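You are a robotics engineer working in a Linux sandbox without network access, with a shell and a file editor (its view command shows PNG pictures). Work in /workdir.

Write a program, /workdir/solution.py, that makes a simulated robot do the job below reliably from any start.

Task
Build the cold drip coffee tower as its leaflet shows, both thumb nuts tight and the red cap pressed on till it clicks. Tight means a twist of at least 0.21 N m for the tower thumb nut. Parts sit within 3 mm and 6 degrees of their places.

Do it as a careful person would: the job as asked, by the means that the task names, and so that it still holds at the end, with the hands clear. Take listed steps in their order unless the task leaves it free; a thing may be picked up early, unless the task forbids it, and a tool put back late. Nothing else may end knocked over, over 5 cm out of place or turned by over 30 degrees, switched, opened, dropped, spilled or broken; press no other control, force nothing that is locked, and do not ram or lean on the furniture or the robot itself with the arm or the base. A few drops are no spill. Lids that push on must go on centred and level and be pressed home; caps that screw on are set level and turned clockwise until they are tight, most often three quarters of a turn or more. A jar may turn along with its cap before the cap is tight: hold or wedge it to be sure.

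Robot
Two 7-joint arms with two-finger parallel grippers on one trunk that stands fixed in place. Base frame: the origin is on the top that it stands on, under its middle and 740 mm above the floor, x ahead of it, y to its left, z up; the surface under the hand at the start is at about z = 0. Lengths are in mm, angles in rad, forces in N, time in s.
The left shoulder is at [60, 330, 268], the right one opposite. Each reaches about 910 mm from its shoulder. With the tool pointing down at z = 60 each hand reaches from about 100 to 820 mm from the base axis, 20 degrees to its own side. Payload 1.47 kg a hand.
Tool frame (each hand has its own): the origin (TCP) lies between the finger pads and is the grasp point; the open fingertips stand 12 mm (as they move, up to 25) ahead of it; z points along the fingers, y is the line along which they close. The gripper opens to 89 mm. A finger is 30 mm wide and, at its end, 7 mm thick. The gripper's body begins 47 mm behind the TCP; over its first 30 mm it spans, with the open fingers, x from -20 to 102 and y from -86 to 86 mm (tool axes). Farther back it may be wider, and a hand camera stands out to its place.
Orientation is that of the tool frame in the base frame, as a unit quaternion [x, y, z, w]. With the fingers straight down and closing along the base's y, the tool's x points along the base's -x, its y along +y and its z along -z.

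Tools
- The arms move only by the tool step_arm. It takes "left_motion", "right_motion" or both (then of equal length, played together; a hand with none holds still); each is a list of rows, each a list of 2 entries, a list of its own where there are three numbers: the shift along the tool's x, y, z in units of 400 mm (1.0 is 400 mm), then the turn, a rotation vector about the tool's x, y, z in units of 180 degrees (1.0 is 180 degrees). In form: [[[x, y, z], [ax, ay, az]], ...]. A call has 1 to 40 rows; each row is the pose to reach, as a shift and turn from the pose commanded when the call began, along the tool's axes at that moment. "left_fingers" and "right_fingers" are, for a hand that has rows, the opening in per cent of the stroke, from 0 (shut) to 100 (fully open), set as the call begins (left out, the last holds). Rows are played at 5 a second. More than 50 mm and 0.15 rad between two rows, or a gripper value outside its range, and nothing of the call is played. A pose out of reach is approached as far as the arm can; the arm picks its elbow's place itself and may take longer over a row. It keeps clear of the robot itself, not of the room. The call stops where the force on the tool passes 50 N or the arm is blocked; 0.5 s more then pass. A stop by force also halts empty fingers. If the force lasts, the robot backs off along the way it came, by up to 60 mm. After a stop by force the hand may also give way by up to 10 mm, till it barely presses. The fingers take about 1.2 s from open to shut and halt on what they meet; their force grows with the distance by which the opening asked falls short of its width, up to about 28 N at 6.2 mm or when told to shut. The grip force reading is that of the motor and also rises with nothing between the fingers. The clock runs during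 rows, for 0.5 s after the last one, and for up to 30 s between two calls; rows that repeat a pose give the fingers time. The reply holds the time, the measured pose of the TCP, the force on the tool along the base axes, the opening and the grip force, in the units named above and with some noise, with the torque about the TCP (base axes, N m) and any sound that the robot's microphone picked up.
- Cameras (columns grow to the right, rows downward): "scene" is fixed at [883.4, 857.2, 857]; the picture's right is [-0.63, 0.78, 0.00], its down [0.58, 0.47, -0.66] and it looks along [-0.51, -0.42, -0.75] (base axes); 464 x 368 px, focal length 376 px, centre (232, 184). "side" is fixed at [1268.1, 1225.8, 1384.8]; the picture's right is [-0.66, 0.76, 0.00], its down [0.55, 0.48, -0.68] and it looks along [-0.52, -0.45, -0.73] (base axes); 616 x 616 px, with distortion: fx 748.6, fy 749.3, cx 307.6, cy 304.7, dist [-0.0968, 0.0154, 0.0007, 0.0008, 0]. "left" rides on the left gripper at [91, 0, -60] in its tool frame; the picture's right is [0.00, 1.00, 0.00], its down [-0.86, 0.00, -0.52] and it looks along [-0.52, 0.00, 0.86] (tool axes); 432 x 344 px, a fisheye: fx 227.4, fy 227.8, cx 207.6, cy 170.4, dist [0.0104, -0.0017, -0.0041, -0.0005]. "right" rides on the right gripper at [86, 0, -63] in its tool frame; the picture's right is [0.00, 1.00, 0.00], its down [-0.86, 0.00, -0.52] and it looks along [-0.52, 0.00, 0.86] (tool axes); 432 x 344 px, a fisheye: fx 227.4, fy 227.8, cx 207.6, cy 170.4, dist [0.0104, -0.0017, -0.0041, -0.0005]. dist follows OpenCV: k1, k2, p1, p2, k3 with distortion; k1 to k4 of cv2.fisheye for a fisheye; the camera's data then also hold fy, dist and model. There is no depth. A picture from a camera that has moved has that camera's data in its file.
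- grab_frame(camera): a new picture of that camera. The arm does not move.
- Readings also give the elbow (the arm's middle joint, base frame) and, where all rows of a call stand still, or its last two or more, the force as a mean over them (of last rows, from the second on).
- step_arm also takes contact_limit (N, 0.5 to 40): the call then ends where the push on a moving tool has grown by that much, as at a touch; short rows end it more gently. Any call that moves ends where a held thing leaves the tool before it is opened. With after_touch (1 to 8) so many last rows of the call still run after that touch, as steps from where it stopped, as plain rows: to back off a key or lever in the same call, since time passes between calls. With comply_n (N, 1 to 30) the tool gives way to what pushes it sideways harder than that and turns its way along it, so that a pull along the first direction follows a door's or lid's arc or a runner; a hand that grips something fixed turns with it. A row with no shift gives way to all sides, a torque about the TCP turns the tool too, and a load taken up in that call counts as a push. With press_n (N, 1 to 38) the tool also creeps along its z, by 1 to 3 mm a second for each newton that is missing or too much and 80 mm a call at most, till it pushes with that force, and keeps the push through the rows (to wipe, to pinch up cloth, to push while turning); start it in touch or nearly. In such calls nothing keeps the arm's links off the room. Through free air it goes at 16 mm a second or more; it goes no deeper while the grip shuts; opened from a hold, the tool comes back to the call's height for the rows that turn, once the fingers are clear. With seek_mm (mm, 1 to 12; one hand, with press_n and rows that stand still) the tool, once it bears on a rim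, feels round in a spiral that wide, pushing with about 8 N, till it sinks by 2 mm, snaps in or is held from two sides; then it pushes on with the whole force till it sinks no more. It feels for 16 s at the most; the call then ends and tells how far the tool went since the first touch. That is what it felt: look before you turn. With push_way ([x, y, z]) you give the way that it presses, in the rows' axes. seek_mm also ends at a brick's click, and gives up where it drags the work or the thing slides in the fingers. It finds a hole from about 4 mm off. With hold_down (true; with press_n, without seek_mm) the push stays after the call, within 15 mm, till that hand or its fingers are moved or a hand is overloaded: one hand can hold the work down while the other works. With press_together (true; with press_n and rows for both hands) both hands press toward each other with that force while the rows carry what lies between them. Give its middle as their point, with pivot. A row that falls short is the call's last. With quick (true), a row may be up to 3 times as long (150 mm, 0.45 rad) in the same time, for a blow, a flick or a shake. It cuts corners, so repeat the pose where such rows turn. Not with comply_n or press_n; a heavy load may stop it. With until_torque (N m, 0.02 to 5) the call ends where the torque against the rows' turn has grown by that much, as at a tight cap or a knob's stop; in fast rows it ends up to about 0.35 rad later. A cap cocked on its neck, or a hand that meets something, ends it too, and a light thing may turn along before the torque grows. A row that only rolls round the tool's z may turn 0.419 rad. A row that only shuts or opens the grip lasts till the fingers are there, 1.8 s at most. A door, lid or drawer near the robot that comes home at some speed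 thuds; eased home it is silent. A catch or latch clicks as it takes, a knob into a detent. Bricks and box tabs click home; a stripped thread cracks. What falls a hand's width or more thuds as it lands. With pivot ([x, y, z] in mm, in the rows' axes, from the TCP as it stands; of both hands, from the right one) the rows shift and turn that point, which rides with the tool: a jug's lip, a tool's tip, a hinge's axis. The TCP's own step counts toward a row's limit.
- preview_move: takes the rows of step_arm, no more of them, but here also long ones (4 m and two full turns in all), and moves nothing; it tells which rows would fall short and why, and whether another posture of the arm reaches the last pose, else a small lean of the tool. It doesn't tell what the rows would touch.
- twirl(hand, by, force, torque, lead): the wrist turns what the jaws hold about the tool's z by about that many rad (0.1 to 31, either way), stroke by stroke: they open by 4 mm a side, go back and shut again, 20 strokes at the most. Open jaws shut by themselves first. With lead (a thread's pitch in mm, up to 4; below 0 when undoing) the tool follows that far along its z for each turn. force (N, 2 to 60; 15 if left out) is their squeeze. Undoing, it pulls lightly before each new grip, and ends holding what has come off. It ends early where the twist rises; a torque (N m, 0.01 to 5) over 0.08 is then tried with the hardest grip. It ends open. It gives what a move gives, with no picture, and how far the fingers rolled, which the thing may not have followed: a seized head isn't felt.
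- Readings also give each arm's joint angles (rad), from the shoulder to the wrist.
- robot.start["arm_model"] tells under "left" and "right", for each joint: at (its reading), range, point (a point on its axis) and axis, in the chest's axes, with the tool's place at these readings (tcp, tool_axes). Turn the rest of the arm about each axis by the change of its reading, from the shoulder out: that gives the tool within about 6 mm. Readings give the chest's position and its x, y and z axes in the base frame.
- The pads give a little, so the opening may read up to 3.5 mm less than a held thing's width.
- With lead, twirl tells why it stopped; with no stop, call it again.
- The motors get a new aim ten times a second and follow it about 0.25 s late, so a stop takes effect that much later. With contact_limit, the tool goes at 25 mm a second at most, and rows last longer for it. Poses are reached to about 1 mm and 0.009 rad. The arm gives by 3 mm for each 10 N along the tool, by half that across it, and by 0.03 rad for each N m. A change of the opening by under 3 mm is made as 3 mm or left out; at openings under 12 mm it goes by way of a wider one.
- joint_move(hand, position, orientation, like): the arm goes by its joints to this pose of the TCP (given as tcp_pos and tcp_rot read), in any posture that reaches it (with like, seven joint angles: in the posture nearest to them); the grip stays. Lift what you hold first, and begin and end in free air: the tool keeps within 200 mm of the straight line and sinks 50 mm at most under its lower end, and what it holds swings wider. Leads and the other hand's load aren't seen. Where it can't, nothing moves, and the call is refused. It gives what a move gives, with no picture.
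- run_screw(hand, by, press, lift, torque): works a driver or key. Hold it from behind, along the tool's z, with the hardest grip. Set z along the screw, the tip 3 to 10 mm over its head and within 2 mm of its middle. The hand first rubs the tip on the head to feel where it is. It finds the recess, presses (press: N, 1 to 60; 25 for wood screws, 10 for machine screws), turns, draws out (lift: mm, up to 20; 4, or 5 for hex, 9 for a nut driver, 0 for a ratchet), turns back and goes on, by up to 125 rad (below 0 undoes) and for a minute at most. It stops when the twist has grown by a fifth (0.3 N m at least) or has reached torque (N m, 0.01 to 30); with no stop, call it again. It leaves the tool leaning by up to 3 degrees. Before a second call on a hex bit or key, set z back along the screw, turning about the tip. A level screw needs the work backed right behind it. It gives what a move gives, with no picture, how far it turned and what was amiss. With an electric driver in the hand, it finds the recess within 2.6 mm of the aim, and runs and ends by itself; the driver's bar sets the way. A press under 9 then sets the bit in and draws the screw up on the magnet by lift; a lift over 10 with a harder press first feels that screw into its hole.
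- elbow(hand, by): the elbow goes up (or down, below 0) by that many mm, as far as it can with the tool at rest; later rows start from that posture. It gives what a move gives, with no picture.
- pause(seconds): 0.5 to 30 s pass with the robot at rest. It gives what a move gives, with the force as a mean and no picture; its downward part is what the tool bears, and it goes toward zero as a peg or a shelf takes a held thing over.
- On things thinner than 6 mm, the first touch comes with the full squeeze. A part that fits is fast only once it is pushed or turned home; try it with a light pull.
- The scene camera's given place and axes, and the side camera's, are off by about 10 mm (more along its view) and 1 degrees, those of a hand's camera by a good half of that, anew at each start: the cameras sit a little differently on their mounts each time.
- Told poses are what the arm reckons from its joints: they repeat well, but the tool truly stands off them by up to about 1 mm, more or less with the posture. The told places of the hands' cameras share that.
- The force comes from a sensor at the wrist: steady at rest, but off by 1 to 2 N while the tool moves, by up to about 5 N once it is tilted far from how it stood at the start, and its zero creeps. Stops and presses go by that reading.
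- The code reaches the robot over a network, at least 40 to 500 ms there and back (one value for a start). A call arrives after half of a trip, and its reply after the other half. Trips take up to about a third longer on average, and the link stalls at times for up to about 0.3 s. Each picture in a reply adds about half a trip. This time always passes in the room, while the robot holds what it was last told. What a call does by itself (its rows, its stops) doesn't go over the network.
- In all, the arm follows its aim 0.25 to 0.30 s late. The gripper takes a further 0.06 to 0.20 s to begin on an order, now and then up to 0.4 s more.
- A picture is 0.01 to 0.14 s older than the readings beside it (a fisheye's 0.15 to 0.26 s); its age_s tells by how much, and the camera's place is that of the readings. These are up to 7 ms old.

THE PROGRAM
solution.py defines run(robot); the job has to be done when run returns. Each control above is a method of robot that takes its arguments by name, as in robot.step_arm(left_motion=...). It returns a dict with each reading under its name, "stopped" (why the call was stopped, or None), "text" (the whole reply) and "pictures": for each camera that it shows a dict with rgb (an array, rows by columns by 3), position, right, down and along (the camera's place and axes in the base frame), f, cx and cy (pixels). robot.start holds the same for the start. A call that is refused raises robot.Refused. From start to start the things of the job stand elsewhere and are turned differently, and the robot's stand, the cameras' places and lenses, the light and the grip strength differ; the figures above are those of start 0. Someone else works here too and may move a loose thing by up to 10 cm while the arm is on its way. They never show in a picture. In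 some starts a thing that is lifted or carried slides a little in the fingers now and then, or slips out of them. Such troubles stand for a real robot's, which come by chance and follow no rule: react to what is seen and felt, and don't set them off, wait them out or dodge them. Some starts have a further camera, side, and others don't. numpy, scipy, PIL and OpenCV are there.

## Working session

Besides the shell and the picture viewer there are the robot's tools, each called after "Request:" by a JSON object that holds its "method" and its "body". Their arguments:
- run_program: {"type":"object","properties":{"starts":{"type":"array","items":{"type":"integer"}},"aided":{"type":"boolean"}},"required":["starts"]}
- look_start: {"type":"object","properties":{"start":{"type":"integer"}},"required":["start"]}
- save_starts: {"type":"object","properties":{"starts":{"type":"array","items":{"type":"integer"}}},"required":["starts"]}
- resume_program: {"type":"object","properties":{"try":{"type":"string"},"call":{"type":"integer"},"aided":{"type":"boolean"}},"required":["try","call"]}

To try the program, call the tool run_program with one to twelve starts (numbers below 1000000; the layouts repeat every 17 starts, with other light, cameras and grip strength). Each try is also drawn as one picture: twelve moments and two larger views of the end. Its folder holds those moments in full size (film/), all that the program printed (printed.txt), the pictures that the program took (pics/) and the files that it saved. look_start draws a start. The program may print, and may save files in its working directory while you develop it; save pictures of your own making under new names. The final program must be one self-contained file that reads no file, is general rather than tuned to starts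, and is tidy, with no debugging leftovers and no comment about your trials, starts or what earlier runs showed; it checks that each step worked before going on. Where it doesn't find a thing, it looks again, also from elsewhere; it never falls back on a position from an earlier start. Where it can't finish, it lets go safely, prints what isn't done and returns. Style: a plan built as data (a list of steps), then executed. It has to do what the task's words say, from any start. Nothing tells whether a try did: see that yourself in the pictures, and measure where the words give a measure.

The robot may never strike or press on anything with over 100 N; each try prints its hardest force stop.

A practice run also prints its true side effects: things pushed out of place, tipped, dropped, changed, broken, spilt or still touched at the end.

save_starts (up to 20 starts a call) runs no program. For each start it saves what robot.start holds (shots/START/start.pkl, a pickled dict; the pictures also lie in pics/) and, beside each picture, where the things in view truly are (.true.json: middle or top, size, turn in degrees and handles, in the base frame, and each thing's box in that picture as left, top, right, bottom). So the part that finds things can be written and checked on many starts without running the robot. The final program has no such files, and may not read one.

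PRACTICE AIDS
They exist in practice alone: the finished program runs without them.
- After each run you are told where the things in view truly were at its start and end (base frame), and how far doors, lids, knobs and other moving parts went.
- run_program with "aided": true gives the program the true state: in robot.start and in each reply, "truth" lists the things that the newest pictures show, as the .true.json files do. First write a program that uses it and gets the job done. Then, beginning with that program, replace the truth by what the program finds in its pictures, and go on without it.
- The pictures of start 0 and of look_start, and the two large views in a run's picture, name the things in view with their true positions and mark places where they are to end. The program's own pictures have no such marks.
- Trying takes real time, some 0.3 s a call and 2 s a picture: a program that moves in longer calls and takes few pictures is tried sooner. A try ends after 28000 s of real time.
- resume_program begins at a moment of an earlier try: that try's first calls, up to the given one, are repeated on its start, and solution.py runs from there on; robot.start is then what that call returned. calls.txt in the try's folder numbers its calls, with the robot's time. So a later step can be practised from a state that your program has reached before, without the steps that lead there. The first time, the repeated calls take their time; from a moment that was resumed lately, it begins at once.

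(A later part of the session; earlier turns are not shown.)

```bash
cd /workdir/dev; cat src/40_space.py src/50_arm.py src/55_bench.py
```

```text
# ---------------------------------------------------------------- free space and paths

FAR = 60.0
LINK_MARGIN = 18.0
OWN_MARGIN = 30.0
TRAVEL_MARGIN = 18.0
JOINT_COST = np.array([1.0, 1.2, 0.8, 0.8, 0.6, 0.6, 0.25])


def block(x, y, z0, z1, radius=0.0, half=(0.0, 0.0), yaw=0.0, skin=0.0, bore=0.0):
    """An upright box with rounded corners: a cylinder if it has no sides, a ball if it is all skin."""
    return [x, y, np.cos(yaw), np.sin(yaw), *half, radius, z0, z1, skin, radius - bore if bore else 1e4]


def ball_blocks(balls, extra=0.0):
    return [block(x, y, z, z, skin=r + extra) for x, y, z, r in balls]


def thing_balls(thing):
    """Balls that cover a part, in its own axes."""
    balls = []
    for x, z0, z1, _, radius in thing.shape.tubes:
        layers = int(np.ceil((z1 - z0) / 12))
        half = (z1 - z0) / layers / 2
        for z in z0 + half * (2 * np.arange(layers) + 1):
            if radius < 16:
                balls.append((x, 0, z, np.hypot(radius, half)))
            else:
                balls += [(*([x, 0, z] + (radius - 7) * heading(a)), 10) for a in np.arange(10) * np.pi / 5]
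    return np.array(balls + [(*np.mean(box, 0), 14) for box in thing.shape.boxes])


def laden_balls(opening, part, hold):
    """Balls of a hand and of the part that it holds, in tool axes."""
    held = thing_balls(part)
    return np.vstack([hand_balls(opening), np.column_stack([hold(held[:, :3]), held[:, 3]])])


def thing_blocks(thing):
    pose = thing.pose
    if pose.tilt > 0.1:
        balls = thing_balls(thing)
        return ball_blocks(np.column_stack([pose(balls[:, :3]), balls[:, 3]]))
    z = pose.p[2]
    blocks = [block(*pose([x, 0, 0])[:2], z + z0, z + z1, radius, bore=bore)
              for x, z0, z1, bore, radius in thing.shape.tubes]
    return blocks + [block(*pose(np.add(low, high) / 2)[:2], z + low[2], z + high[2], 0, np.subtract(high, low)[:2] / 2,
                           pose.yaw) for low, high in thing.shape.boxes]


def distances(points, blocks):
    x, y, cos, sin, half_u, half_v, radius, z0, z1, skin, wall = blocks.T
    dx, dy, z = points[..., :1] - x, points[..., 1:2] - y, points[..., 2:3]
    u, v = np.abs(dx * cos + dy * sin) - half_u, np.abs(dy * cos - dx * sin) - half_v
    side = np.hypot(np.maximum(u, 0), np.maximum(v, 0)) + np.minimum(np.maximum(u, v), 0) - radius
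    side, height = np.maximum(side, -side - wall), np.maximum(z - z1, z0 - z)
    return np.hypot(np.maximum(side, 0), np.maximum(height, 0)) + np.minimum(np.maximum(side, height), 0) - skin


def gaps(balls, blocks):
    """For each set of balls, its least distance from the blocks (FAR at most)."""
    balls, blocks = np.asarray(balls, np.float32), np.asarray(blocks, np.float32).reshape(-1, 11)
    middle = balls[..., :3].mean(-2, keepdims=True)
    extent = (np.linalg.norm(balls[..., :3] - middle, axis=-1) + balls[..., 3]).max(-1)
    near = (distances(middle, blocks)[:, 0] < extent[:, None] + FAR).any(0)
    return (distances(balls, blocks[near]) - balls[..., 3:]).min((-2, -1), initial=FAR)


def hand_gaps(poses, balls, blocks):
    return gaps([np.column_stack([pose(balls[:, :3]), balls[:, 3]]) for pose in poses], blocks)


class Space:
    """The joint angles at which one arm, with its hand as given, is clear of the blocks and of itself."""

    def __init__(self, chain, hand, blocks, margin=TRAVEL_MARGIN):
        self.chain, self.hand, self.margin = chain, hand, margin
        x, y, z = chain.shoulder
        self.blocks = np.array(blocks)
        self.column = np.array([block(x, y, 0, 25, 66), block(x, y, 25, z, 52)])

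    def spare(self, q):
        """By how many mm each posture is clear beyond the margins."""
        links, hand = self.chain.balls(np.atleast_2d(q), self.hand)
        inner, outer = links[:, :10], np.concatenate([links[:, -4:], hand[:, hand[0, :, 3] > 6]], 1)
        apart = np.linalg.norm(inner[:, :, None, :3] - outer[:, None, :, :3], axis=-1)
        own = np.minimum((apart - inner[:, :, None, 3] - outer[:, None, :, 3]).min((1, 2)), gaps(outer, self.column))
        return np.minimum.reduce([gaps(links[:, 2:], self.blocks) - LINK_MARGIN, own - OWN_MARGIN,
                                  gaps(hand, self.blocks) - self.margin])

    def track(self, q, poses):
        """The postures along a run of tool poses, as far as the arm can follow it and stays clear."""
        postures = self.chain.follow(q, poses)
        if not len(postures):
            return postures
        fine = (self.spare(postures) > -5) & (self.chain.slack(postures) > 0.08)
        return postures[np.cumprod(fine) > 0]

    def swivel(self, a, b, pose):
        """Small steps from one posture to another with the tool at rest, or None."""
        count = int(np.abs(b - a) @ JOINT_COST / 0.35) + 1
        way = [a]
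        for left in range(count, 0, -1):
            way += list(self.track(way[-1] + (b - way[-1]) / left, [pose]))
        steps = np.abs(np.diff(way, axis=0)) @ JOINT_COST
        return way if len(way) > count and steps.max() < 0.6 else None

    def passes(self, a, b, floor=0.0):
        count = int(np.abs(b - a) @ [600, 600, 400, 500, 300, 300, 110] / 22) + 4
        q = np.linspace(a, b, count)
        return all(self.spare(q[k::4]).min() >= floor for k in (2, 0, 1, 3))

    def path(self, start, goal, tries=500):
        """Waypoints from start to goal: two trees are grown until they meet, then corners are cut."""
        floor = min(self.spare([start, goal]).min() - 1, 0)
        if self.passes(start, goal, floor):
            return [start, goal]
        dice = np.random.default_rng(0)
        trees = [[start]], [[goal]]
        for attempt in range(tries):
            near, far = trees[attempt % 2], trees[1 - attempt % 2]
            aim = start + dice.random() * (goal - start) + dice.normal(size=7) * dice.uniform(0.2, 1.0)
            stem = min(near, key=lambda way: np.abs(way[-1] - aim) @ JOINT_COST)
            step = aim - stem[-1]
            node = stem[-1] + step * min(1, dice.uniform(0.2, 1.2) / np.linalg.norm(step))
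            if self.chain.slack(node) < 0.1 or self.spare(node)[0] < 0 or not self.passes(stem[-1], node, floor):
                continue
            near.append(stem + [node])
            other = min(far, key=lambda way: np.abs(way[-1] - node) @ JOINT_COST)
            if self.passes(node, other[-1], floor):
                way = near[-1] + other[::-1]
                return self.shortened(way[::-1] if attempt % 2 else way, floor)
        return None

    def shortened(self, way, floor):
        for _ in range(3):
            k = 1
            while k < len(way) - 1:
                before, after = way[k - 1], way[k + 1]
                if self.passes(before, after, floor):
                    del way[k]
                    continue
                nearer = (2 * way[k] + before + after) / 4
                if self.spare(nearer)[0] > 0 and self.passes(before, nearer, floor) and self.passes(nearer, after, floor):
                    way[k] = nearer
                k += 1
        return way


# ---------------------------------------------------------------- the arms

class Link:
    """The robot's controls and its latest readings."""

    def __init__(self, robot):
        self.robot, self.reading = robot, robot.start

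    def call(self, control, **arguments):
        try:
            reply = getattr(self.robot, control)(**arguments)
        except self.robot.Refused as refusal:
            raise Trouble(f"{control} was refused: {refusal}") from refusal
        if "left_tcp_pos" in reply:
            self.reading = reply
        return reply


class Arm:
    """One arm. aim: the tool's commanded pose. load: the part that it holds. hold: that part's pose in tool axes."""

    def __init__(self, link, side):
        start = link.robot.start
        self.link, self.side = link, side
        self.mount = Mount(*[self.tool.inv() @ told_pose(start["pictures"][side])] * 2)
        self.chain = Chain(start["arm_model"][side], Pose(np.array(start["chest position"], float)))
        self.aim, self.rest = self.tool, self.q
        self.load, self.hold, self.width = None, None, 0.0
        self.views, self.still = [], True
        self.shunned = []

    def read(self, name):
        return np.array(self.link.reading[f"{self.side}_{name}"], float)

    @property
    def q(self):
        return self.read("joint angles")

    @property
    def tool(self):
        return Pose(self.read("tcp_pos"), Rotation.from_quat(self.read("tcp_rot")).as_matrix())

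    @property
    def opening(self):
        return float(self.read("opening"))

    @property
    def holding(self):
        return self.opening > 0.6 * self.width

    def grip(self, part):
        """Notes that the fingers have shut on a part."""
        self.load, self.hold, self.width = part, self.tool.inv() @ part.pose, self.opening

    def reach(self, point):
        return np.linalg.norm((point - self.chain.shoulder)[..., :2], axis=-1)

    def bearing(self, point):
        return angle_about(UP, heading(0), point - self.chain.shoulder)

    def hand(self):
        """Balls of the hand and of what it holds, in tool axes."""
        return laden_balls(self.opening, self.load, self.hold) if self.load else hand_balls(self.opening)

    def order(self, control, aim, **arguments):
        """Gives a control that takes the tool to a new aim; tells why it stopped short, or None."""
        stopped = self.link.call(control, **arguments)["stopped"]
        self.aim = self.tool if stopped or np.linalg.norm(self.tool.p - aim.p) > 3 else aim
        self.still = False
        if self.load:
            self.load.pose = self.tool @ self.hold
            if stopped and "left the tool" in stopped:
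                self.width = np.inf
            if not self.holding:
                raise Slip(f"the {self.load.kind} slipped out of the fingers")
        return stopped

    def glide_through(self, poses, opening=None, **options):
        """Moves the tool through poses, five a second; tells why it stopped short, or None."""
        start, shift = self.aim, poses[-1].p - self.aim.p
        ways = [start.inv() @ pose for pose in poses]
        options[f"{self.side}_motion"] = [[list(way.p / 400), list(turn_of(way.R) / np.pi)] for way in ways]
        if opening is not None:
            options[f"{self.side}_fingers"] = float(np.clip(100 * opening / WIDEST, 0, 100))
        stopped = self.order("step_arm", poses[-1], **options)
        if stopped and "row's line" in stopped:
            self.aim = start.toward(poses[-1], (self.tool.p - start.p) @ shift / max(shift @ shift, 1e-6))
        return stopped

    def glide(self, goal, step=30.0, rest=0, **options):
        """Moves the tool along a straight line and rests there for some rows."""
        step = max(step, np.linalg.norm(goal.p - self.aim.p) / (38 - rest))
        stopped = self.glide_through(stepped([self.aim, goal], step) + [goal] * rest, **options)
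        self.still = rest > 0 and not stopped
        return stopped

    def expect(self, goal, stopped):
        if stopped or np.linalg.norm(self.tool.p - goal.p) > 6:
            self.shunned.append(self.q)
            raise Trouble(f"the {self.side} hand did not get where it was sent ({stopped or 'out of reach'})")

    def move(self, goal, **options):
        """A glide that is to meet nothing."""
        self.expect(goal, self.glide(goal, **options))

    def tour(self, poses):
        """Goes through poses, which are to meet nothing."""
        for first in range(0, len(poses), 22):
            rows = poses[first:first + 22]
            self.expect(rows[-1], self.glide_through(rows))

    def fingers(self, opening):
        self.glide(self.aim, opening=opening, rest=2 + int(abs(opening - self.opening) / 14))

    def swing(self, way):
        """Follows waypoints of joint angles, in legs short enough to keep to the straight line between them."""
        for a, b in zip(way, way[1:]):
            legs = int(np.abs(b - a) @ JOINT_COST / 1.2) + 1
            for q in np.linspace(a, b, legs + 1)[1:]:
                pose = self.chain.pose(q)
                stopped = self.order("joint_move", pose, hand=self.side, position=list(pose.p), like=list(q),
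                                     orientation=list(Rotation.from_matrix(pose.R).as_quat()))
                self.expect(pose, stopped or ("its elbow strayed" if self.chain.apart(self.q, q) > 30 else None))

    def look(self):
        """A picture, once the hand has been still for long enough."""
        if not self.still:
            self.link.call("pause", seconds=0.5)
            self.still = True
        picture = self.link.call("grab_frame", camera=self.side)["pictures"][self.side]
        return View(picture, self.mount, self.tool, self.opening)


# ---------------------------------------------------------------- the bench: where things are and how a hand gets there

LOOSE_TOP = 92.0
WALL_TRIM = 35.0
CARRY_STEP = 16.0
TRUNK = [block(0, 0, 0, 60, 55), block(-35, 0, 60, 135, 10, (70, 45))] + [
    block(22 - 0.245 * z, 0, z, z, skin=32) for z in range(140, 1000, 30)]
UNSEEN_ROOM = [block(1280, 0, 0, 280, half=(1000, 3000)), block(-1190, 0, 0, 2000, half=(1000, 3000))]


def level(height):
    return [block(0, 0, -100, height, half=(3000, 3000))]


def headroom(poses, hand, blocks):
    """How far a hand has to rise from each pose to be free to travel over blocks that stand on the table."""
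    rises = np.full(len(poses), 315.0)
    for less in (160, 80, 40, 20, 10, 5):
        free = hand_gaps([pose.raised(dz - less) for pose, dz in zip(poses, rises)], hand, blocks) > TRAVEL_MARGIN + 2
        rises -= less * free
    return rises


class Bench:
    """What stands on the table, and the two arms, of which one works while the other rests."""

    def __init__(self, robot):
        self.link = Link(robot)
        self.arms = [Arm(self.link, side) for side in HANDS]
        self.top, self.room = None, UNSEEN_ROOM
        self.loose, self.tower, self.furniture = [], [], []
        self.missing = BOLD_PARTS + FINE_PARTS

    @property
    def things(self):
        return self.tower + self.loose + self.furniture

    @property
    def base(self):
        return self.tower[0]

    def other(self, arm):
        return self.arms[arm is self.arms[0]]

    def handiest(self, point):
        """The arms, the one for which a point is neither near nor far first."""
        return sorted(self.arms, key=lambda arm: abs(arm.reach(point) - 420))

    def floor_space(self, points):
        """How far points of the table top are from its edges and from the robot's feet."""
        feet = [TRUNK[0]] + [block(*arm.chain.shoulder[:2], 0, 25, 66) for arm in self.arms]
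        tall = np.array([self.top, *feet]) + 1e4 * (np.eye(11)[8] - np.eye(11)[7])
        room = distances(points, tall)
        return np.minimum(-room[..., 0], room[..., 1:].min(-1))

    def clutter(self, without=()):
        return [each for thing in self.things if thing not in without for each in thing_blocks(thing)]

    def blocks(self, arm, without=()):
        """All that an arm is to keep clear of, but for the table."""
        other = self.other(arm)
        x, y, z = other.chain.shoulder
        links, hand = other.chain.balls(other.rest[None], hand_balls(WIDEST))
        blocks = TRUNK + self.room + [block(x, y, 0, z, 64)] + self.clutter([arm.load, *without])
        return blocks + ball_blocks(links[0], 15) + ball_blocks(hand[0][hand[0, :, 3] > 6], 25)

    def air(self, arm, hand):
        """The space in which an arm travels fast: over the height of the loose parts, wherever these may be."""
        return Space(arm.chain, hand, self.blocks(arm) + level(LOOSE_TOP))

    def rise(self, arm):
        dz, = headroom([arm.aim], arm.hand(), self.clutter([arm.load]) + level(LOOSE_TOP))
        if dz:
            arm.glide(arm.aim.raised(dz), step=CARRY_STEP if arm.load else 30)

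    def make_way(self, arm):
        """Takes the other arm to its place of rest."""
        other = self.other(arm)
        if other.chain.apart(other.q, other.rest) > 20:
            self.swing(other, other.rest)

    def travel(self, arm, q):
        self.make_way(arm)
        self.swing(arm, q)

    def swing(self, arm, q):
        self.rise(arm)
        way = self.air(arm, arm.hand()).path(arm.q, q)
        try:
            if way is None:
                raise Trouble(f"there is no free path for the {arm.side} arm")
            arm.swing(way)
        except Trouble:
            arm.shunned.append(q)
            raise

    def posture(self, arm, pose):
        """The easiest free posture for a pose in free air, or None."""
        postures, swivels = arm.chain.solve(pose)
        if not len(postures):
            return None
        free = self.air(arm, arm.hand()).spare(postures) > 3
        costs = np.abs(swivels) + 0.3 * np.abs(postures - arm.q) @ JOINT_COST + 0.1 / arm.chain.slack(postures)
        return postures[free][costs[free].argmin()] if free.any() else None

    def park(self, arm):
        """Picks the arm's place of rest, as far out to its own side as there is room, and takes it there."""
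        outward = np.sign(arm.chain.shoulder[1])
        for bearing in outward * np.arange(1.0, -0.1, -0.2):
            spot = arm.chain.shoulder + 380 * heading(bearing) + 200 * UP
            q = self.posture(arm, Pose(spot, fingers_down(bearing)))
            if q is not None:
                self.swing(arm, q)
                break
        arm.rest = arm.q

    def approaches(self, arm, goals, bare, laden, without=(), roll=0.0):
        """Ways to come straight down to one of the goals (tool poses), the best first: (postures, the goal's number).

        bare: the hand's balls near the goal. laden: those with the part that it carries. roll: the turn that the
        wrist must have room for either way.
        """
        blocks, air = self.blocks(arm, without), self.air(arm, laden)
        numbers = [k for k, gap in enumerate(hand_gaps(goals, bare, level(0)))
                   if gap > 1 and len(arm.chain.solve(goals[k].raised(30))[0])]
        if not numbers:
            return
        rises = headroom([goals[k] for k in numbers], laden, self.clutter([arm.load, *without]) + level(LOOSE_TOP))
        options = []
        for number, dz in zip(numbers, rises):
            gap = hand_gaps([goals[number].raised(z) for z in np.arange(0, dz + 12, 12)], bare, blocks).min()
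            postures, swivels = arm.chain.solve(goals[number].raised(dz))
            if gap > 2 and len(postures):
                spare = air.spare(postures)
                costs = (8 / gap + 0.5 * np.abs(swivels) + 0.1 * np.abs(postures - arm.q) @ JOINT_COST
                         + 0.1 / (arm.chain.slack(postures) + 0.05) + 4 / (np.maximum(spare, 0) + 4))
                options += [(cost, q, number, dz) for cost, q, room in zip(costs, postures, spare) if room >= 0]
        near = Space(arm.chain, bare, blocks, -FAR)
        for _, q, number, dz in sorted(options, key=lambda option: option[0])[:80]:
            poses = [goals[number].raised(z) for z in np.linspace(dz, -4, int(dz / 30) + 2)]
            down = near.track(q, poses)
            if len(down) < len(poses) or any(arm.chain.apart(down, bad).min() < 50 for bad in arm.shunned):
                continue
            rolled = down[-1] + np.outer(np.linspace(-roll, roll, 5), np.eye(7)[6])
            if arm.chain.slack(rolled).min() > 0.08 and near.spare(rolled).min() > -5:
                yield down, number

    def lanes(self, arm, first, last, hand, part):
        """Runs of tool poses that carry a part low over the table between two postures, the lowest first."""
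        start, end = arm.chain.pose(first), arm.chain.pose(last)
        sweep = wrap(arm.bearing(end.p) - arm.bearing(start.p))
        rolled = sweep + last[6] - first[6]
        twist = rolled + wrap(angle_about(UP, start.R[:, 1], end.R[:, 1]) - rolled)
        untwisted = Pose(end.p, spin(UP, -twist) @ end.R)
        unknown = level(LOOSE_TOP if self.missing else 16)
        shares = np.linspace(0, 1, 8 + int(np.linalg.norm(end.p - start.p) / 25))
        found = []
        for bulge in (0, -70, 70, 150):
            reaches = np.interp(shares, [0, 1], [arm.reach(start.p), arm.reach(end.p)]) + bulge * np.sin(np.pi * shares)
            poses = [Pose(arm.chain.shoulder * [1, 1, 0] + reach * heading(arm.bearing(start.p) + share * sweep),
                          spin(UP, share * twist) @ start.toward(untwisted, share).R) for share, reach in zip(shares, reaches)]
            heights = headroom([pose.raised(60) for pose in poses], hand, self.clutter([part]) + unknown) + 60
            heights[[0, -1]] = np.maximum(heights[[0, -1]], [start.p[2], end.p[2]])
            heights = np.max([heights, np.r_[heights[1:], 0], np.r_[0, heights[:-1]]], 0)
            heights = np.minimum(np.maximum.accumulate(heights), np.maximum.accumulate(heights[::-1])[::-1])
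            brink = np.maximum(80 - self.floor_space(np.array([pose.p for pose in poses])), 0)
            found.append((np.mean(heights + 2 * brink) + 0.1 * abs(bulge), [pose.raised(z) for pose, z in zip(poses, heights)]))
        return [stepped([start, *poses, end], CARRY_STEP) for _, poses in sorted(found, key=lambda lane: lane[0])]

    def haul(self, arm, first, last, hand, part):
        """How to carry a part between two postures: tool poses, postures that swivel the elbow, more poses; or None."""
        space = Space(arm.chain, hand, self.blocks(arm, [part]), -FAR)
        fixtures = self.blocks(arm, self.things)
        for poses in self.lanes(arm, first, last, hand, part):
            if hand_gaps(poses, hand, fixtures).min() < 3:
                continue
            out, back = space.track(first, poses), space.track(last, poses[::-1])[::-1]
            if len(out) == len(poses) and arm.chain.apart(out[-1], last) < 15:
                return poses, [], []
            skipped = len(poses) - len(back)
            meetings = sorted(range(skipped, len(out)), key=lambda k: np.abs(out[k] - back[k - skipped]) @ JOINT_COST)
            for k in meetings[:12:4]:
                swivel = space.swivel(out[k], back[k - skipped], poses[k])
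                if swivel:
                    return poses[:k + 1], swivel, poses[k + 1:]
        return None
```

```bash
cd /workdir/dev; cat src/60_scout.py src/70_build.py src/80_plan.py
```

```text
# ---------------------------------------------------------------- looking for the parts

SURVEY_SPOTS = {"right": (400, -200), "left": (400, 380)}
SURVEY_HEIGHT = 420.0
FOUND, GONE = 0.38, -0.3


def stances(kind):
    return turned(np.pi, 15) if kind in ("base", "shelf") else [ORIGIN]


class Scout:
    """Finds the table, the leaflet and the parts, and keeps the bench's record of them true."""

    def __init__(self, bench):
        self.bench = bench

    def look_round(self, arm, spot, height, count):
        """Pictures all round from over a spot."""
        bearing = arm.bearing(np.array([*spot, 0]))
        yaws = bearing - np.sign(arm.q[6] + 1e-9) * np.linspace(-np.pi, np.pi, 2 * count + 1)[1::2]
        views = []
        for yaw in yaws:
            q = self.bench.posture(arm, Pose(np.array([*spot, height]), fingers_down(yaw)))
            if q is not None:
                self.bench.travel(arm, q)
                views.append(arm.look())
        return views

    def survey(self):
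        bench = self.bench
        for arm in bench.arms[::-1]:
            arm.fingers(WIDEST)
            arm.views = self.look_round(arm, SURVEY_SPOTS[arm.side], SURVEY_HEIGHT, 4)
            arm.rest = arm.q
            if not arm.views:
                raise Trouble(f"the {arm.side} hand has no room to look round")
            arm.mount.paint = table_paint(arm.views)
            place_camera(arm.views)
        views = bench.arms[0].views + bench.arms[1].views
        self.find_room(Chart(views, (300, 300), 1000, 8))
        for kinds, cell in ((BOLD_PARTS, 5), (BOLD_PARTS + FINE_PARTS, 3.5)):
            chart = Chart(views, bench.top[:2], 770, cell)
            for thing in bench.things:
                chart.explain(thing)
            self.identify(chart, kinds)
            for arm in bench.arms[::-1]:
                calibrate(arm.views, bench.tower + bench.loose, (5, 3, 2, 1.5))
        for arm in bench.arms[::-1]:
            bench.park(arm)

    def find_room(self, chart):
        """The table top, the wall along its back edge and the leaflet's easel."""
        bench = self.bench
        bare = cv2.morphologyEx(np.uint8(chart.bare), cv2.MORPH_OPEN, np.ones((4, 4)))
        count, labels, stats, _ = cv2.connectedComponentsWithStats(cv2.morphologyEx(bare, cv2.MORPH_CLOSE, np.ones((7, 7))))
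        if count < 2:
            raise Trouble("the table top was not seen")
        cells = chart.ground[labels == 1 + stats[1:, cv2.CC_STAT_AREA].argmax()]
        centre, sides, degrees = cv2.minAreaRect(np.float32(cells[:, :2]))
        along = np.pi / 2 + wrap(np.radians(degrees) - np.pi / 2 * (sides[0] > sides[1]), np.pi)
        table = upright(*centre, 0, along)
        bench.top = block(*centre, 0, 0, half=(max(sides) / 2, min(sides) / 2), yaw=along)
        bench.room = [block(*table([0, min(sides) / 2 + 1000 - WALL_TRIM, 0])[:2], 0, 2000, half=(3000, 1000), yaw=along)]
        easels = [upright(0, 0, 0, along + skew) for skew in np.radians(np.arange(-21, 22, 3))]
        score, leaflet = max(chart.search("leaflet", easels, bench.floor_space(chart.ground) > 0, 3),
                             key=lambda trial: trial[0], default=(0, None))
        if score > 0.25:
            bench.furniture.append(leaflet)

    def identify(self, chart, kinds):
        """Searches a chart for those of these kinds that are missing."""
        bench = self.bench
        allowed = bench.floor_space(chart.ground) > 0
        for kind in kinds:
            if kind not in self.bench.missing:
                continue
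            trials = chart.search(kind, stances(kind), allowed, 5 if COLOURS[kind] is BRASS else 2)
            for score, thing in sorted(trials, key=lambda trial: -trial[0]):
                if score > FOUND and score + 0.05 > self.rival_score(chart, thing):
                    chart.explain(thing)
                    self.bench.missing.remove(kind)
                    (bench.tower if kind == "base" else bench.loose).append(thing)
                    break

    def rival_score(self, chart, thing):
        """How well another missing part of the same colour fits at a thing's place."""
        rivals = {kind for kind in self.bench.missing if kind != thing.kind and COLOURS[kind] is COLOURS[thing.kind] is BRASS}
        return max((chart.match(Thing(kind, upright(*thing.pose.p[:2])), chart.layers(kind), 10)[0] for kind in rivals), default=0)

    def forget(self, part):
        if part in self.bench.loose:
            self.bench.loose.remove(part)
            self.bench.missing.append(part.kind)

    def take_stock(self, views, centre, reach, wanted=None):
        """Drops the loose parts that the pictures show to be gone (or the wanted one, unless it shows); seeks the missing."""
        bench = self.bench
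        chart = Chart(views, centre, reach, reach / 100)
        for thing in bench.tower + bench.furniture:
            chart.explain(thing)
        for part in [part for part in bench.loose if np.abs(part.pose.p[:2] - centre[:2]).max() < reach]:
            score, pose = chart.match(part, chart.layers(part.kind), 8)
            if score < (FOUND if part is wanted else GONE):
                self.forget(part)
            elif part is wanted:
                part.pose = pose
        for part in bench.loose:
            chart.explain(part)
        self.identify(chart, BOLD_PARTS + FINE_PARTS)

    def hunt(self, kind, near=None):
        """Looks for a missing part, first where it was last seen and then all over the table."""
        bench, wanted = self.bench, self.bench.missing.count(kind)
        x, y, cos, sin, length, depth = bench.top[:6]
        spots = [upright(x, y, 0, np.arctan2(sin, cos))([u * length, v * depth, 0])
                 for v in (-0.45, 0.3) for u in (-0.15, 0.25, -0.6, 0.6)]
        if near is not None:
            spots = [near] + sorted(spots, key=lambda spot: np.linalg.norm(spot - near))
        for spot in spots:
            for arm in bench.handiest(spot):
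                away = (spot - arm.chain.shoulder) * [1, 1, 0]
                post = arm.chain.shoulder + unit(away) * np.clip(np.linalg.norm(away), 300, 580)
                views = self.look_round(arm, post[:2], 300, 3)
                if views:
                    self.take_stock(views, spot, 330)
                    break
            if self.bench.missing.count(kind) < wanted:
                return
        raise Trouble(f"the {kind} is nowhere to be seen")

    def follow_tower(self, view):
        """Measures the base anew; what is built on it moves along."""
        base, before = self.bench.base, self.bench.base.pose
        edges = fit([(view, base)], {base: np.array([3, 3, 0.5, 0, 0, 0.03])}, self.bench.things, (6, 4, 2.5, 1.5, 1.5),
                    {base: upright(*before.p[:2], 0, before.yaw)})
        for part in self.bench.tower[1:]:
            part.pose = base.pose @ before.inv() @ part.pose
        return agreement(edges)


# ---------------------------------------------------------------- handling the parts

@dataclass(frozen=True)
class Grip:
    width: float
    tips: float       # height of the fingertips over the part's foot


GRIPS = {
    "carafe": Grip(58, 26), "shelf": Grip(16.5, 2), "cup": Grip(48.4, 33), "sieve": Grip(11.2, 53.5),
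    "spreader": Grip(52, 4), "sleeve": Grip(22, 48), "nut": Grip(30, 4), "jar": Grip(58.4, 36),
    "valve": Grip(7.8, 60), "lid": Grip(58, 7.5), "cap": Grip(21.4, 2.5),
}
YAWS = np.radians(np.arange(0, 360, 15))
PITCHES = (0, 0.25, -0.25, 0.5, -0.5)
SEARCH = [radius * heading(2 * np.pi * k / count) for radius, count in ((1.2, 6), (2.3, 10)) for k in range(count)]
ROOM_TO_TAKE, ROOM_TO_LEAVE = 18.0, 8.0
HOVER = 18.0


@dataclass(frozen=True)
class Grasp:
    """The tool's pose in a part's axes (standing for all the part's likenesses) and the width between the fingers."""
    tool: Pose
    width: float

    def opening(self, room):
        return min(self.width + room, WIDEST)


def grasp_at(tips, axes, width):
    return Grasp(Pose(tips, axes) @ Pose(-fingertip(width) * UP), width)


def grasps(kind):
    """The grasps with which a part can be fitted into the tower."""
    grip = GRIPS[kind]
    if kind == "shelf":
        return [grasp_at(28.6 * heading(at) + grip.tips * UP, fingers_down(at + side * np.pi / 2), grip.width)
                for at, side in ((np.radians(80), 1), (np.radians(100), -1))]
    return [grasp_at(max(grip.tips, 2 + 15 * abs(np.sin(pitch))) * UP, fingers_down(0, pitch), grip.width) for pitch in PITCHES]


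def passing_grasps(kind):
    """Further grasps, good enough to take a part to a better place on the table."""
    if kind == "shelf":
        return [grasp_at((2 + 15 * abs(np.sin(pitch))) * UP, fingers_down(yaw, pitch), 74)
                for pitch in PITCHES[:3] for yaw in (0, 0.7, -0.7)]
    return []


def likenesses(kind, pose):
    """The poses that a part cannot be told apart in."""
    return [pose @ upright(0, 0, 0, yaw) for yaw in ((0, np.pi) if kind == "shelf" else YAWS)]


def height_of(thing):
    return thing.pose(np.vstack(pieces(thing.kind)))[:, 2].max()


@dataclass(frozen=True)
class Errand:
    """One arm's way of taking a part from its origin to a place, with its postures over both."""
    arm: Arm
    grasp: Grasp
    origin: Pose
    above: np.ndarray
    place: Pose
    hover: np.ndarray


class Hands:
    """Picks parts up, sets them down and fits them together."""

    def __init__(self, bench, scout):
        self.bench, self.scout = bench, scout

    def ways_to(self, arm, part, pose, grasp, room):
        """Ways to a grasp on a part at a pose, the best first: the postures down to it and the part's likeness."""
        poses, opening = likenesses(part.kind, pose), grasp.opening(room)
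        for down, number in self.bench.approaches(arm, [pose @ grasp.tool for pose in poses], hand_balls(opening),
                                                  laden_balls(opening, part, grasp.tool.inv()), [part]):
            yield down, poses[number]

    def route(self, arm, part, grasp, first, place, height):
        """From a posture to so high over a place: the place's likeness and the posture there, or None."""
        hand = laden_balls(grasp.width, part, grasp.tool.inv())
        for down, likeness in itertools.islice(self.ways_to(arm, part, place, grasp, ROOM_TO_LEAVE), 0, 20, 4):
            hover = arm.chain.follow(down[0], stepped([arm.chain.pose(down[0]), (likeness @ grasp.tool).raised(height)], 30))[-1]
            if self.bench.haul(arm, first, hover, hand, part):
                return likeness, hover
        return None

    def errand(self, part, origin, place, height, choices):
        """The first of the choices (arm, grasp) that takes a part from an origin to so high over a place, or None."""
        for arm, grasp in choices:
            for down, likeness in itertools.islice(self.ways_to(arm, part, origin, grasp, ROOM_TO_TAKE), 1):
                route = self.route(arm, part, grasp, down[-1], place, height)
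                if route:
                    return Errand(arm, grasp, likeness, down[0], *route)
        return None

    def choices(self, part, pose, options, room):
        """The arms and grasps with which a part can be handled at a pose, the easiest first."""
        return ((arm, grasp) for grasp in options for arm in self.bench.handiest(pose.p)
                if next(self.ways_to(arm, part, pose, grasp, room), None))

    def free_spots(self, part, arms):
        """Bare places of the table, those that are easiest for these arms first."""
        bench = self.bench
        spots = np.array([(x, y, 0.0) for x in range(-100, 800, 50) for y in range(-600, 900, 50)])
        radius = np.linalg.norm(np.vstack(pieces(part.kind))[:, :2], axis=1).max()
        clutter = np.array(bench.clutter([part]))
        clutter[:, 7] = 0
        room = np.minimum(bench.floor_space(spots) - 40, distances(spots, clutter).min(1)) - radius
        strain = sum((arm.reach(spots) - 420) ** 2 for arm in arms) / 100 ** 2
        order = np.argsort(strain + 150 / np.maximum(room, 1) + np.linalg.norm(spots - part.pose.p, axis=1) / 150)
        return [upright(*spots[k], yaw) for k in order[room[order] > 20][:12]
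                for yaw in ((0, np.pi / 2) if part.kind == "shelf" else (0,))]

    def fetch(self, part, place, height):
        """Brings a part to so high over its place; if no grasp suits both ends, by way of a free spot."""
        options = grasps(part.kind)
        errand = self.errand(part, part.pose, place, height, self.choices(part, place, options, ROOM_TO_LEAVE))
        if not errand:
            placers = list(itertools.islice(self.choices(part, place, options, ROOM_TO_LEAVE), 2))
            pickers = list(itertools.islice(self.choices(part, part.pose, options + passing_grasps(part.kind), ROOM_TO_TAKE), 2))
            if not placers or not pickers:
                raise Trouble(f"no arm can {'take' if placers else 'set'} the {part.kind} there")
            for spot in self.free_spots(part, [pickers[0][0], placers[0][0]]):
                errand = self.errand(part, spot, place, height, placers)
                passing = errand and self.errand(part, part.pose, spot, HOVER, pickers)
                if passing:
                    self.take(part, passing)
                    self.set_down(passing.arm, passing.place)
                    break
            else:
                raise Trouble(f"there is no room to pass the {part.kind} on")
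        self.take(part, errand)
        return errand

    def take(self, part, errand):
        """Picks a part up and carries it to over its place."""
        bench, arm, grasp = self.bench, errand.arm, errand.grasp
        part.pose = errand.origin
        bench.travel(arm, errand.above)
        arm.fingers(grasp.opening(ROOM_TO_TAKE))
        self.confirm(arm, part)
        tips = (part.pose @ grasp.tool)(fingertip(grasp.width) * UP)
        arm.move((part.pose @ grasp.tool).raised(max(height_of(part) - tips[2], 0) + 15), step=20, rest=2)
        self.confirm(arm, part)
        arm.move(part.pose @ grasp.tool, step=5, contact_limit=8)
        arm.fingers(0)
        if abs(arm.opening + 0.8 - grasp.width) > 3:
            raise Trouble(f"the fingers shut to {arm.opening:.0f} mm on the {part.kind}")
        fit([(arm.look(), part)], {part: standing(part, 3)}, bench.things)
        arm.grip(part)
        arm.move(arm.aim.raised(20), step=8)
        self.carry(arm, errand.hover)

    def confirm(self, arm, part):
        """Makes sure from above that a part is where it was, and measures it."""
        view, before = arm.look(), part.pose
        self.scout.take_stock([view], part.pose.p, 200, part)
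        if part not in self.bench.loose:
            raise Trouble(f"the {part.kind} is not where it was")
        fit([(view, part)], {part: standing(part, 10)}, self.bench.things, (6, 4, 2.5, 1.5, 1.5))
        if np.linalg.norm(part.pose.p - before.p) > 12:
            raise Trouble(f"the {part.kind} has moved")

    def carry(self, arm, last):
        haul = self.bench.haul(arm, arm.q, last, arm.hand(), arm.load)
        if not haul:
            arm.shunned.append(last)
            raise Trouble(f"there is no free way for the {arm.load.kind}")
        before, swivel, after = haul
        arm.tour(before)
        arm.swing(swivel)
        arm.tour(after)

    def set_down(self, arm, spot):
        """Sets the held part on the table right under it."""
        part = arm.load
        self.sight_load(arm, arm.look())
        arm.glide((spot @ arm.hold.inv()).raised(-5), step=1.5, contact_limit=4)
        self.let_go(arm)
        part.pose = spot

    def put_away(self, arm):
        """Takes the held part to a free spot and leaves it there."""
        part = arm.load
        self.bench.rise(arm)
        for spot in self.free_spots(part, [arm]):
            route = self.route(arm, part, Grasp(arm.hold.inv(), arm.opening), arm.q, spot, HOVER)
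            if route:
                self.carry(arm, route[1])
                return self.set_down(arm, route[0])
        raise Trouble(f"there is no room to put the {part.kind} down")

    def let_go(self, arm):
        arm.load = None
        arm.fingers(min(arm.opening + 1 + ROOM_TO_LEAVE, WIDEST))
        arm.move(arm.aim.raised(25), step=10, rest=2)

    def sight_load(self, arm, view):
        """Measures how the held part sits in the fingers, where it may have slid down."""
        part, others = arm.load, [thing for thing in self.bench.things if thing is not arm.load]
        trials = []
        for slid in (0, 2.5, 5, 7.5, 10):
            trial = Thing(part.kind, (arm.tool @ arm.hold).raised(-slid))
            spread = np.array([0.8, 0.8, 1.5 if slid else 0.1, 0.02, 0.02, 0.03 * (part.kind == "shelf")])
            trials.append((agreement(fit([(view, trial)], {trial: spread}, others)) + 0.05 * (not slid), trial.pose))
        score, part.pose = max(trials, key=lambda trial: trial[0])
        arm.hold = arm.tool.inv() @ part.pose
        return score

    def place_of(self, step, mate=None):
        """Where a step's part belongs: on the base's axis or a post, or in line with what takes it."""
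        base = self.bench.base.pose
        under = mate.pose if mate else base
        return upright(*under([step.x, 0, 0])[:2], step.seat, under.yaw if step.mate == "posts" else base.yaw)

    def sight(self, arm, step):
        """Measures the held part and its place in one picture, so that the camera's errors cancel."""
        bench, view = self.bench, arm.look()
        self.scout.follow_tower(view)
        if step.mate == "posts":
            mate = Thing("posts", bench.base.pose)
        else:
            mate = [part for part in bench.tower if part.kind == step.mate][-1]
        if mate is not bench.base:
            fit([(view, mate)], {mate: np.array([1, 1, 0.2, 0, 0, 0.005 * (mate.kind == "posts")])}, bench.things[1:], (2.5, 1.5, 1.5))
        self.sight_load(arm, view)
        return self.place_of(step, mate)

    def seat(self, arm, step, likeness):
        """Lowers the held part into its place, feeling round for the way in wherever it comes to rest too high."""
        twist, ledges = self.place_of(step).inv() @ likeness, np.subtract(step.ledges, step.seat)
        place = self.sight(arm, step) @ upright(0, 0, 0, twist.yaw)
        arm.move((place @ arm.hold.inv()).raised(ledges[0] + 4), step=3, rest=2)
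        place = self.sight(arm, step) @ upright(0, 0, 0, twist.yaw)
        goal = place @ arm.hold.inv()
        arm.move(goal.raised(ledges[0] + 2), step=3)
        untried, offset, rim = list(SEARCH), np.zeros(3), ledges[0]
        for _ in range(2 * len(SEARCH)):
            height = self.lower(arm, goal.shifted(offset), ledges)
            if height < min(0.4 * ledges[-1], 8):
                return place
            if height < rim - 5.5:
                untried, rim = [offset + each for each in SEARCH], height
            arm.glide(goal.shifted(offset).raised(height + 1.5), step=2)
            if len(SEARCH) - len(untried) == 6:
                self.sight_load(arm, arm.look())
                goal, height = place @ arm.hold.inv(), (arm.tool @ arm.hold).p[2] - step.seat - 1.5
                if height < ledges[-1] - 1:
                    arm.glide(goal.raised(height + 1.5), step=1, contact_limit=4)
                    self.lower(arm, goal, ledges)
                    return place
            if not untried:
                break
            push = arm.read("contact_force") * [1, 1, 0]
            lead = offset + 1.2 * unit(push) if np.linalg.norm(push) > 1.5 else np.mean(untried, 0)
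            offset = untried.pop(np.linalg.norm(untried - lead, axis=1).argmin())
            arm.glide(goal.shifted(offset).raised(height + 1.5), step=1, contact_limit=4)
        raise Trouble(f"the {arm.load.kind} does not go in")

    def lower(self, arm, goal, ledges):
        """Goes down toward the goal till something is met, slowly where that may be; gives the height left."""
        slow = [(ledge + 4, ledge - 5) for ledge in ledges] + [(7, -3)]
        heights = [arm.aim.p[2] - goal.p[2]]
        while heights[-1] > -3:
            heights.append(heights[-1] - (1.4 if any(high + 3 > heights[-1] > low for high, low in slow) else 4))
        for first in range(1, len(heights), 38):
            if arm.glide_through([goal.raised(height) for height in heights[first:first + 38]], contact_limit=4):
                break
        return arm.tool.p[2] - goal.p[2]


# ---------------------------------------------------------------- the job

@dataclass(frozen=True)
class Step:
    action: str
    kind: str
    mate: str              # what takes the part
    seat: float            # height of its foot in its place
    ledges: tuple = ()     # heights of its foot at which it may catch on the way there
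    x: float = 0.0         # along the base, from its middle

    def __str__(self):
        return f"{self.action} the {self.kind}" + ("" if not self.x else " on one post" if self.x < 0 else " on the other post")


PLAN = [
    Step("set", "carafe", "base", 20, (24.2,)),
    Step("set", "shelf", "posts", 106, (212,)),
    Step("set", "cup", "shelf", 92, (118,)),
    Step("set", "sieve", "cup", 96, (146,)),
    Step("set", "spreader", "cup", 140, (160, 146)),
    Step("set", "sleeve", "posts", 118, (212,), -POST),
    Step("set", "sleeve", "posts", 118, (212,), POST),
    Step("set", "shelf", "posts", 184, (212,)),
    Step("set", "nut", "posts", 203.5, (212,), -POST),
    Step("tighten", "nut", "posts", 196, x=-POST),
    Step("set", "nut", "posts", 203.5, (212,), POST),
    Step("tighten", "nut", "posts", 196, x=POST),
    Step("set", "jar", "shelf", 178, (196,)),
    Step("set", "valve", "jar", 181, (246, 185)),
    Step("set", "lid", "jar", 239, (269, 261, 246)),
    Step("set", "cap", "valve", 263, (269,)),
    Step("press", "cap", "valve", 259),
]
TRIES = 6
TWIST = 0.3


class Builder:
    """Carries out the steps of the plan."""

    def __init__(self, robot):
        self.bench = Bench(robot)
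        self.scout = Scout(self.bench)
        self.hands = Hands(self.bench, self.scout)
        self.last_seen = None

    def carry_out(self, step):
        for _ in range(TRIES):
            try:
                self.empty_hands()
                return getattr(self, step.action)(step)
            except Trouble as trouble:
                print(f"{step}: {trouble}")
        raise Trouble(f"gave up after {TRIES} tries")

    def set(self, step):
        bench, hands = self.bench, self.hands
        if not bench.tower:
            self.scout.hunt("base")
        if not any(part.kind == step.kind for part in bench.loose):
            self.scout.hunt(step.kind, self.last_seen)
        part = min((part for part in bench.loose if part.kind == step.kind),
                   key=lambda part: np.linalg.norm(part.pose.p - bench.base.pose.p))
        self.last_seen = part.pose.p
        errand = hands.fetch(part, hands.place_of(step), step.ledges[0] - step.seat + HOVER)
        place = hands.seat(errand.arm, step, errand.place)
        hands.let_go(errand.arm)
        part.pose = place
        bench.loose.remove(part)
        bench.tower.append(part)
        self.last_seen = None
        self.inspect(errand.arm, part)

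    def inspect(self, arm, part, lows=(0,)):
        """Measures a part of the tower, which may lie lower than thought by any of these."""
        view = arm.look()
        self.scout.follow_tower(view)
        others, trials = [thing for thing in self.bench.things if thing is not part], []
        for low in lows:
            trial = Thing(part.kind, part.pose.raised(-low))
            spread = np.array([1, 1, 1.5, 0, 0, 0.01 * (part.kind == "shelf")])
            trials.append((agreement(fit([(view, trial)], {trial: spread}, others)), trial.pose))
        return max(trials, key=lambda trial: trial[0])

    def built(self, step):
        place = self.hands.place_of(step).p
        return min((part for part in self.bench.tower if part.kind == step.kind), key=lambda part: np.linalg.norm(part.pose.p - place))

    def go_over(self, part, grasp, opening, roll=0.0):
        """Brings the first arm that can get at a part of the tower to just over it."""
        bench, bare = self.bench, hand_balls(opening)
        goals = [pose @ grasp.tool for pose in likenesses(part.kind, part.pose)]
        for arm in bench.handiest(part.pose.p):
            for down, number in bench.approaches(arm, goals, bare, bare, [part], roll):
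                bench.travel(arm, down[0])
                arm.fingers(opening)
                arm.move(goals[number].raised(22), step=20, rest=2)
                return arm
        raise Trouble(f"no arm can get at the {part.kind}")

    def tighten(self, step):
        nut, grasp = self.built(step), grasps("nut")[0]
        arm = self.go_over(nut, grasp, grasp.opening(12), roll=0.8)
        tight = False
        for _ in range(7):
            _, seen = self.inspect(arm, nut, (-3, 0, 3, 6))
            nut.pose = upright(*seen.p[:2], max(seen.p[2], step.seat))
            if tight and nut.pose.p[2] < step.seat + 2.5:
                return
            level = fingers_down(arm.aim.yaw)
            arm.move(Pose(nut.pose(grasp.tool.p + 2.5 * UP), level), step=4, contact_limit=6)
            stopped = arm.order("twirl", arm.aim, hand=arm.side, by=31, force=20, torque=TWIST, lead=1.5)
            tight, arm.aim = "twist" in (stopped or ""), arm.tool
            arm.move(Pose(arm.aim.p + 20 * UP, fingers_down(arm.aim.yaw)), opening=grasp.opening(12), step=8, rest=2)
        raise Trouble("the nut does not get tight")

    def press(self, step):
        cap, top = self.built(step), grasp_at(15.3 * UP, fingers_down(0), 0)
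        arm = self.go_over(cap, top, 0)
        _, seen = self.inspect(arm, cap, (-3, 0, 3))
        goal = Pose(seen(top.tool.p), arm.aim.R)
        arm.move(goal.raised(5), step=10, rest=1)
        arm.glide(goal.raised(-6), step=1, contact_limit=4)
        for force in (10, 20, 30, 38):
            arm.glide(arm.aim, rest=10, press_n=force)
            arm.aim = arm.tool
            if "click" in self.bench.link.reading["text"]:
                break
        arm.move(arm.aim.raised(25), step=10, rest=2)
        self.inspect(arm, cap, (0, 3, 6))

    def empty_hands(self):
        """Sets down what a hand still holds."""
        for arm in self.bench.arms:
            if arm.load and not arm.holding:
                self.scout.forget(arm.load)
                arm.load, self.last_seen = None, arm.tool.p * [1, 1, 0]
            elif arm.load:
                self.hands.put_away(arm)
            elif arm.read("gripper_force") > 10 and arm.opening > 3:
                self.hands.let_go(arm)

    def withdraw(self):
        self.empty_hands()
        for arm in self.bench.arms:
            self.bench.make_way(arm)


def run(robot):
    builder, left = Builder(robot), list(PLAN)
    try:
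        builder.scout.survey()
        while left:
            builder.carry_out(left[0])
            left.pop(0)
        builder.withdraw()
    except Trouble as trouble:
        print(f"Stopped: {trouble}.")
    print("Not done: " + "; ".join(map(str, left)) if left else "The tower is built.")
```

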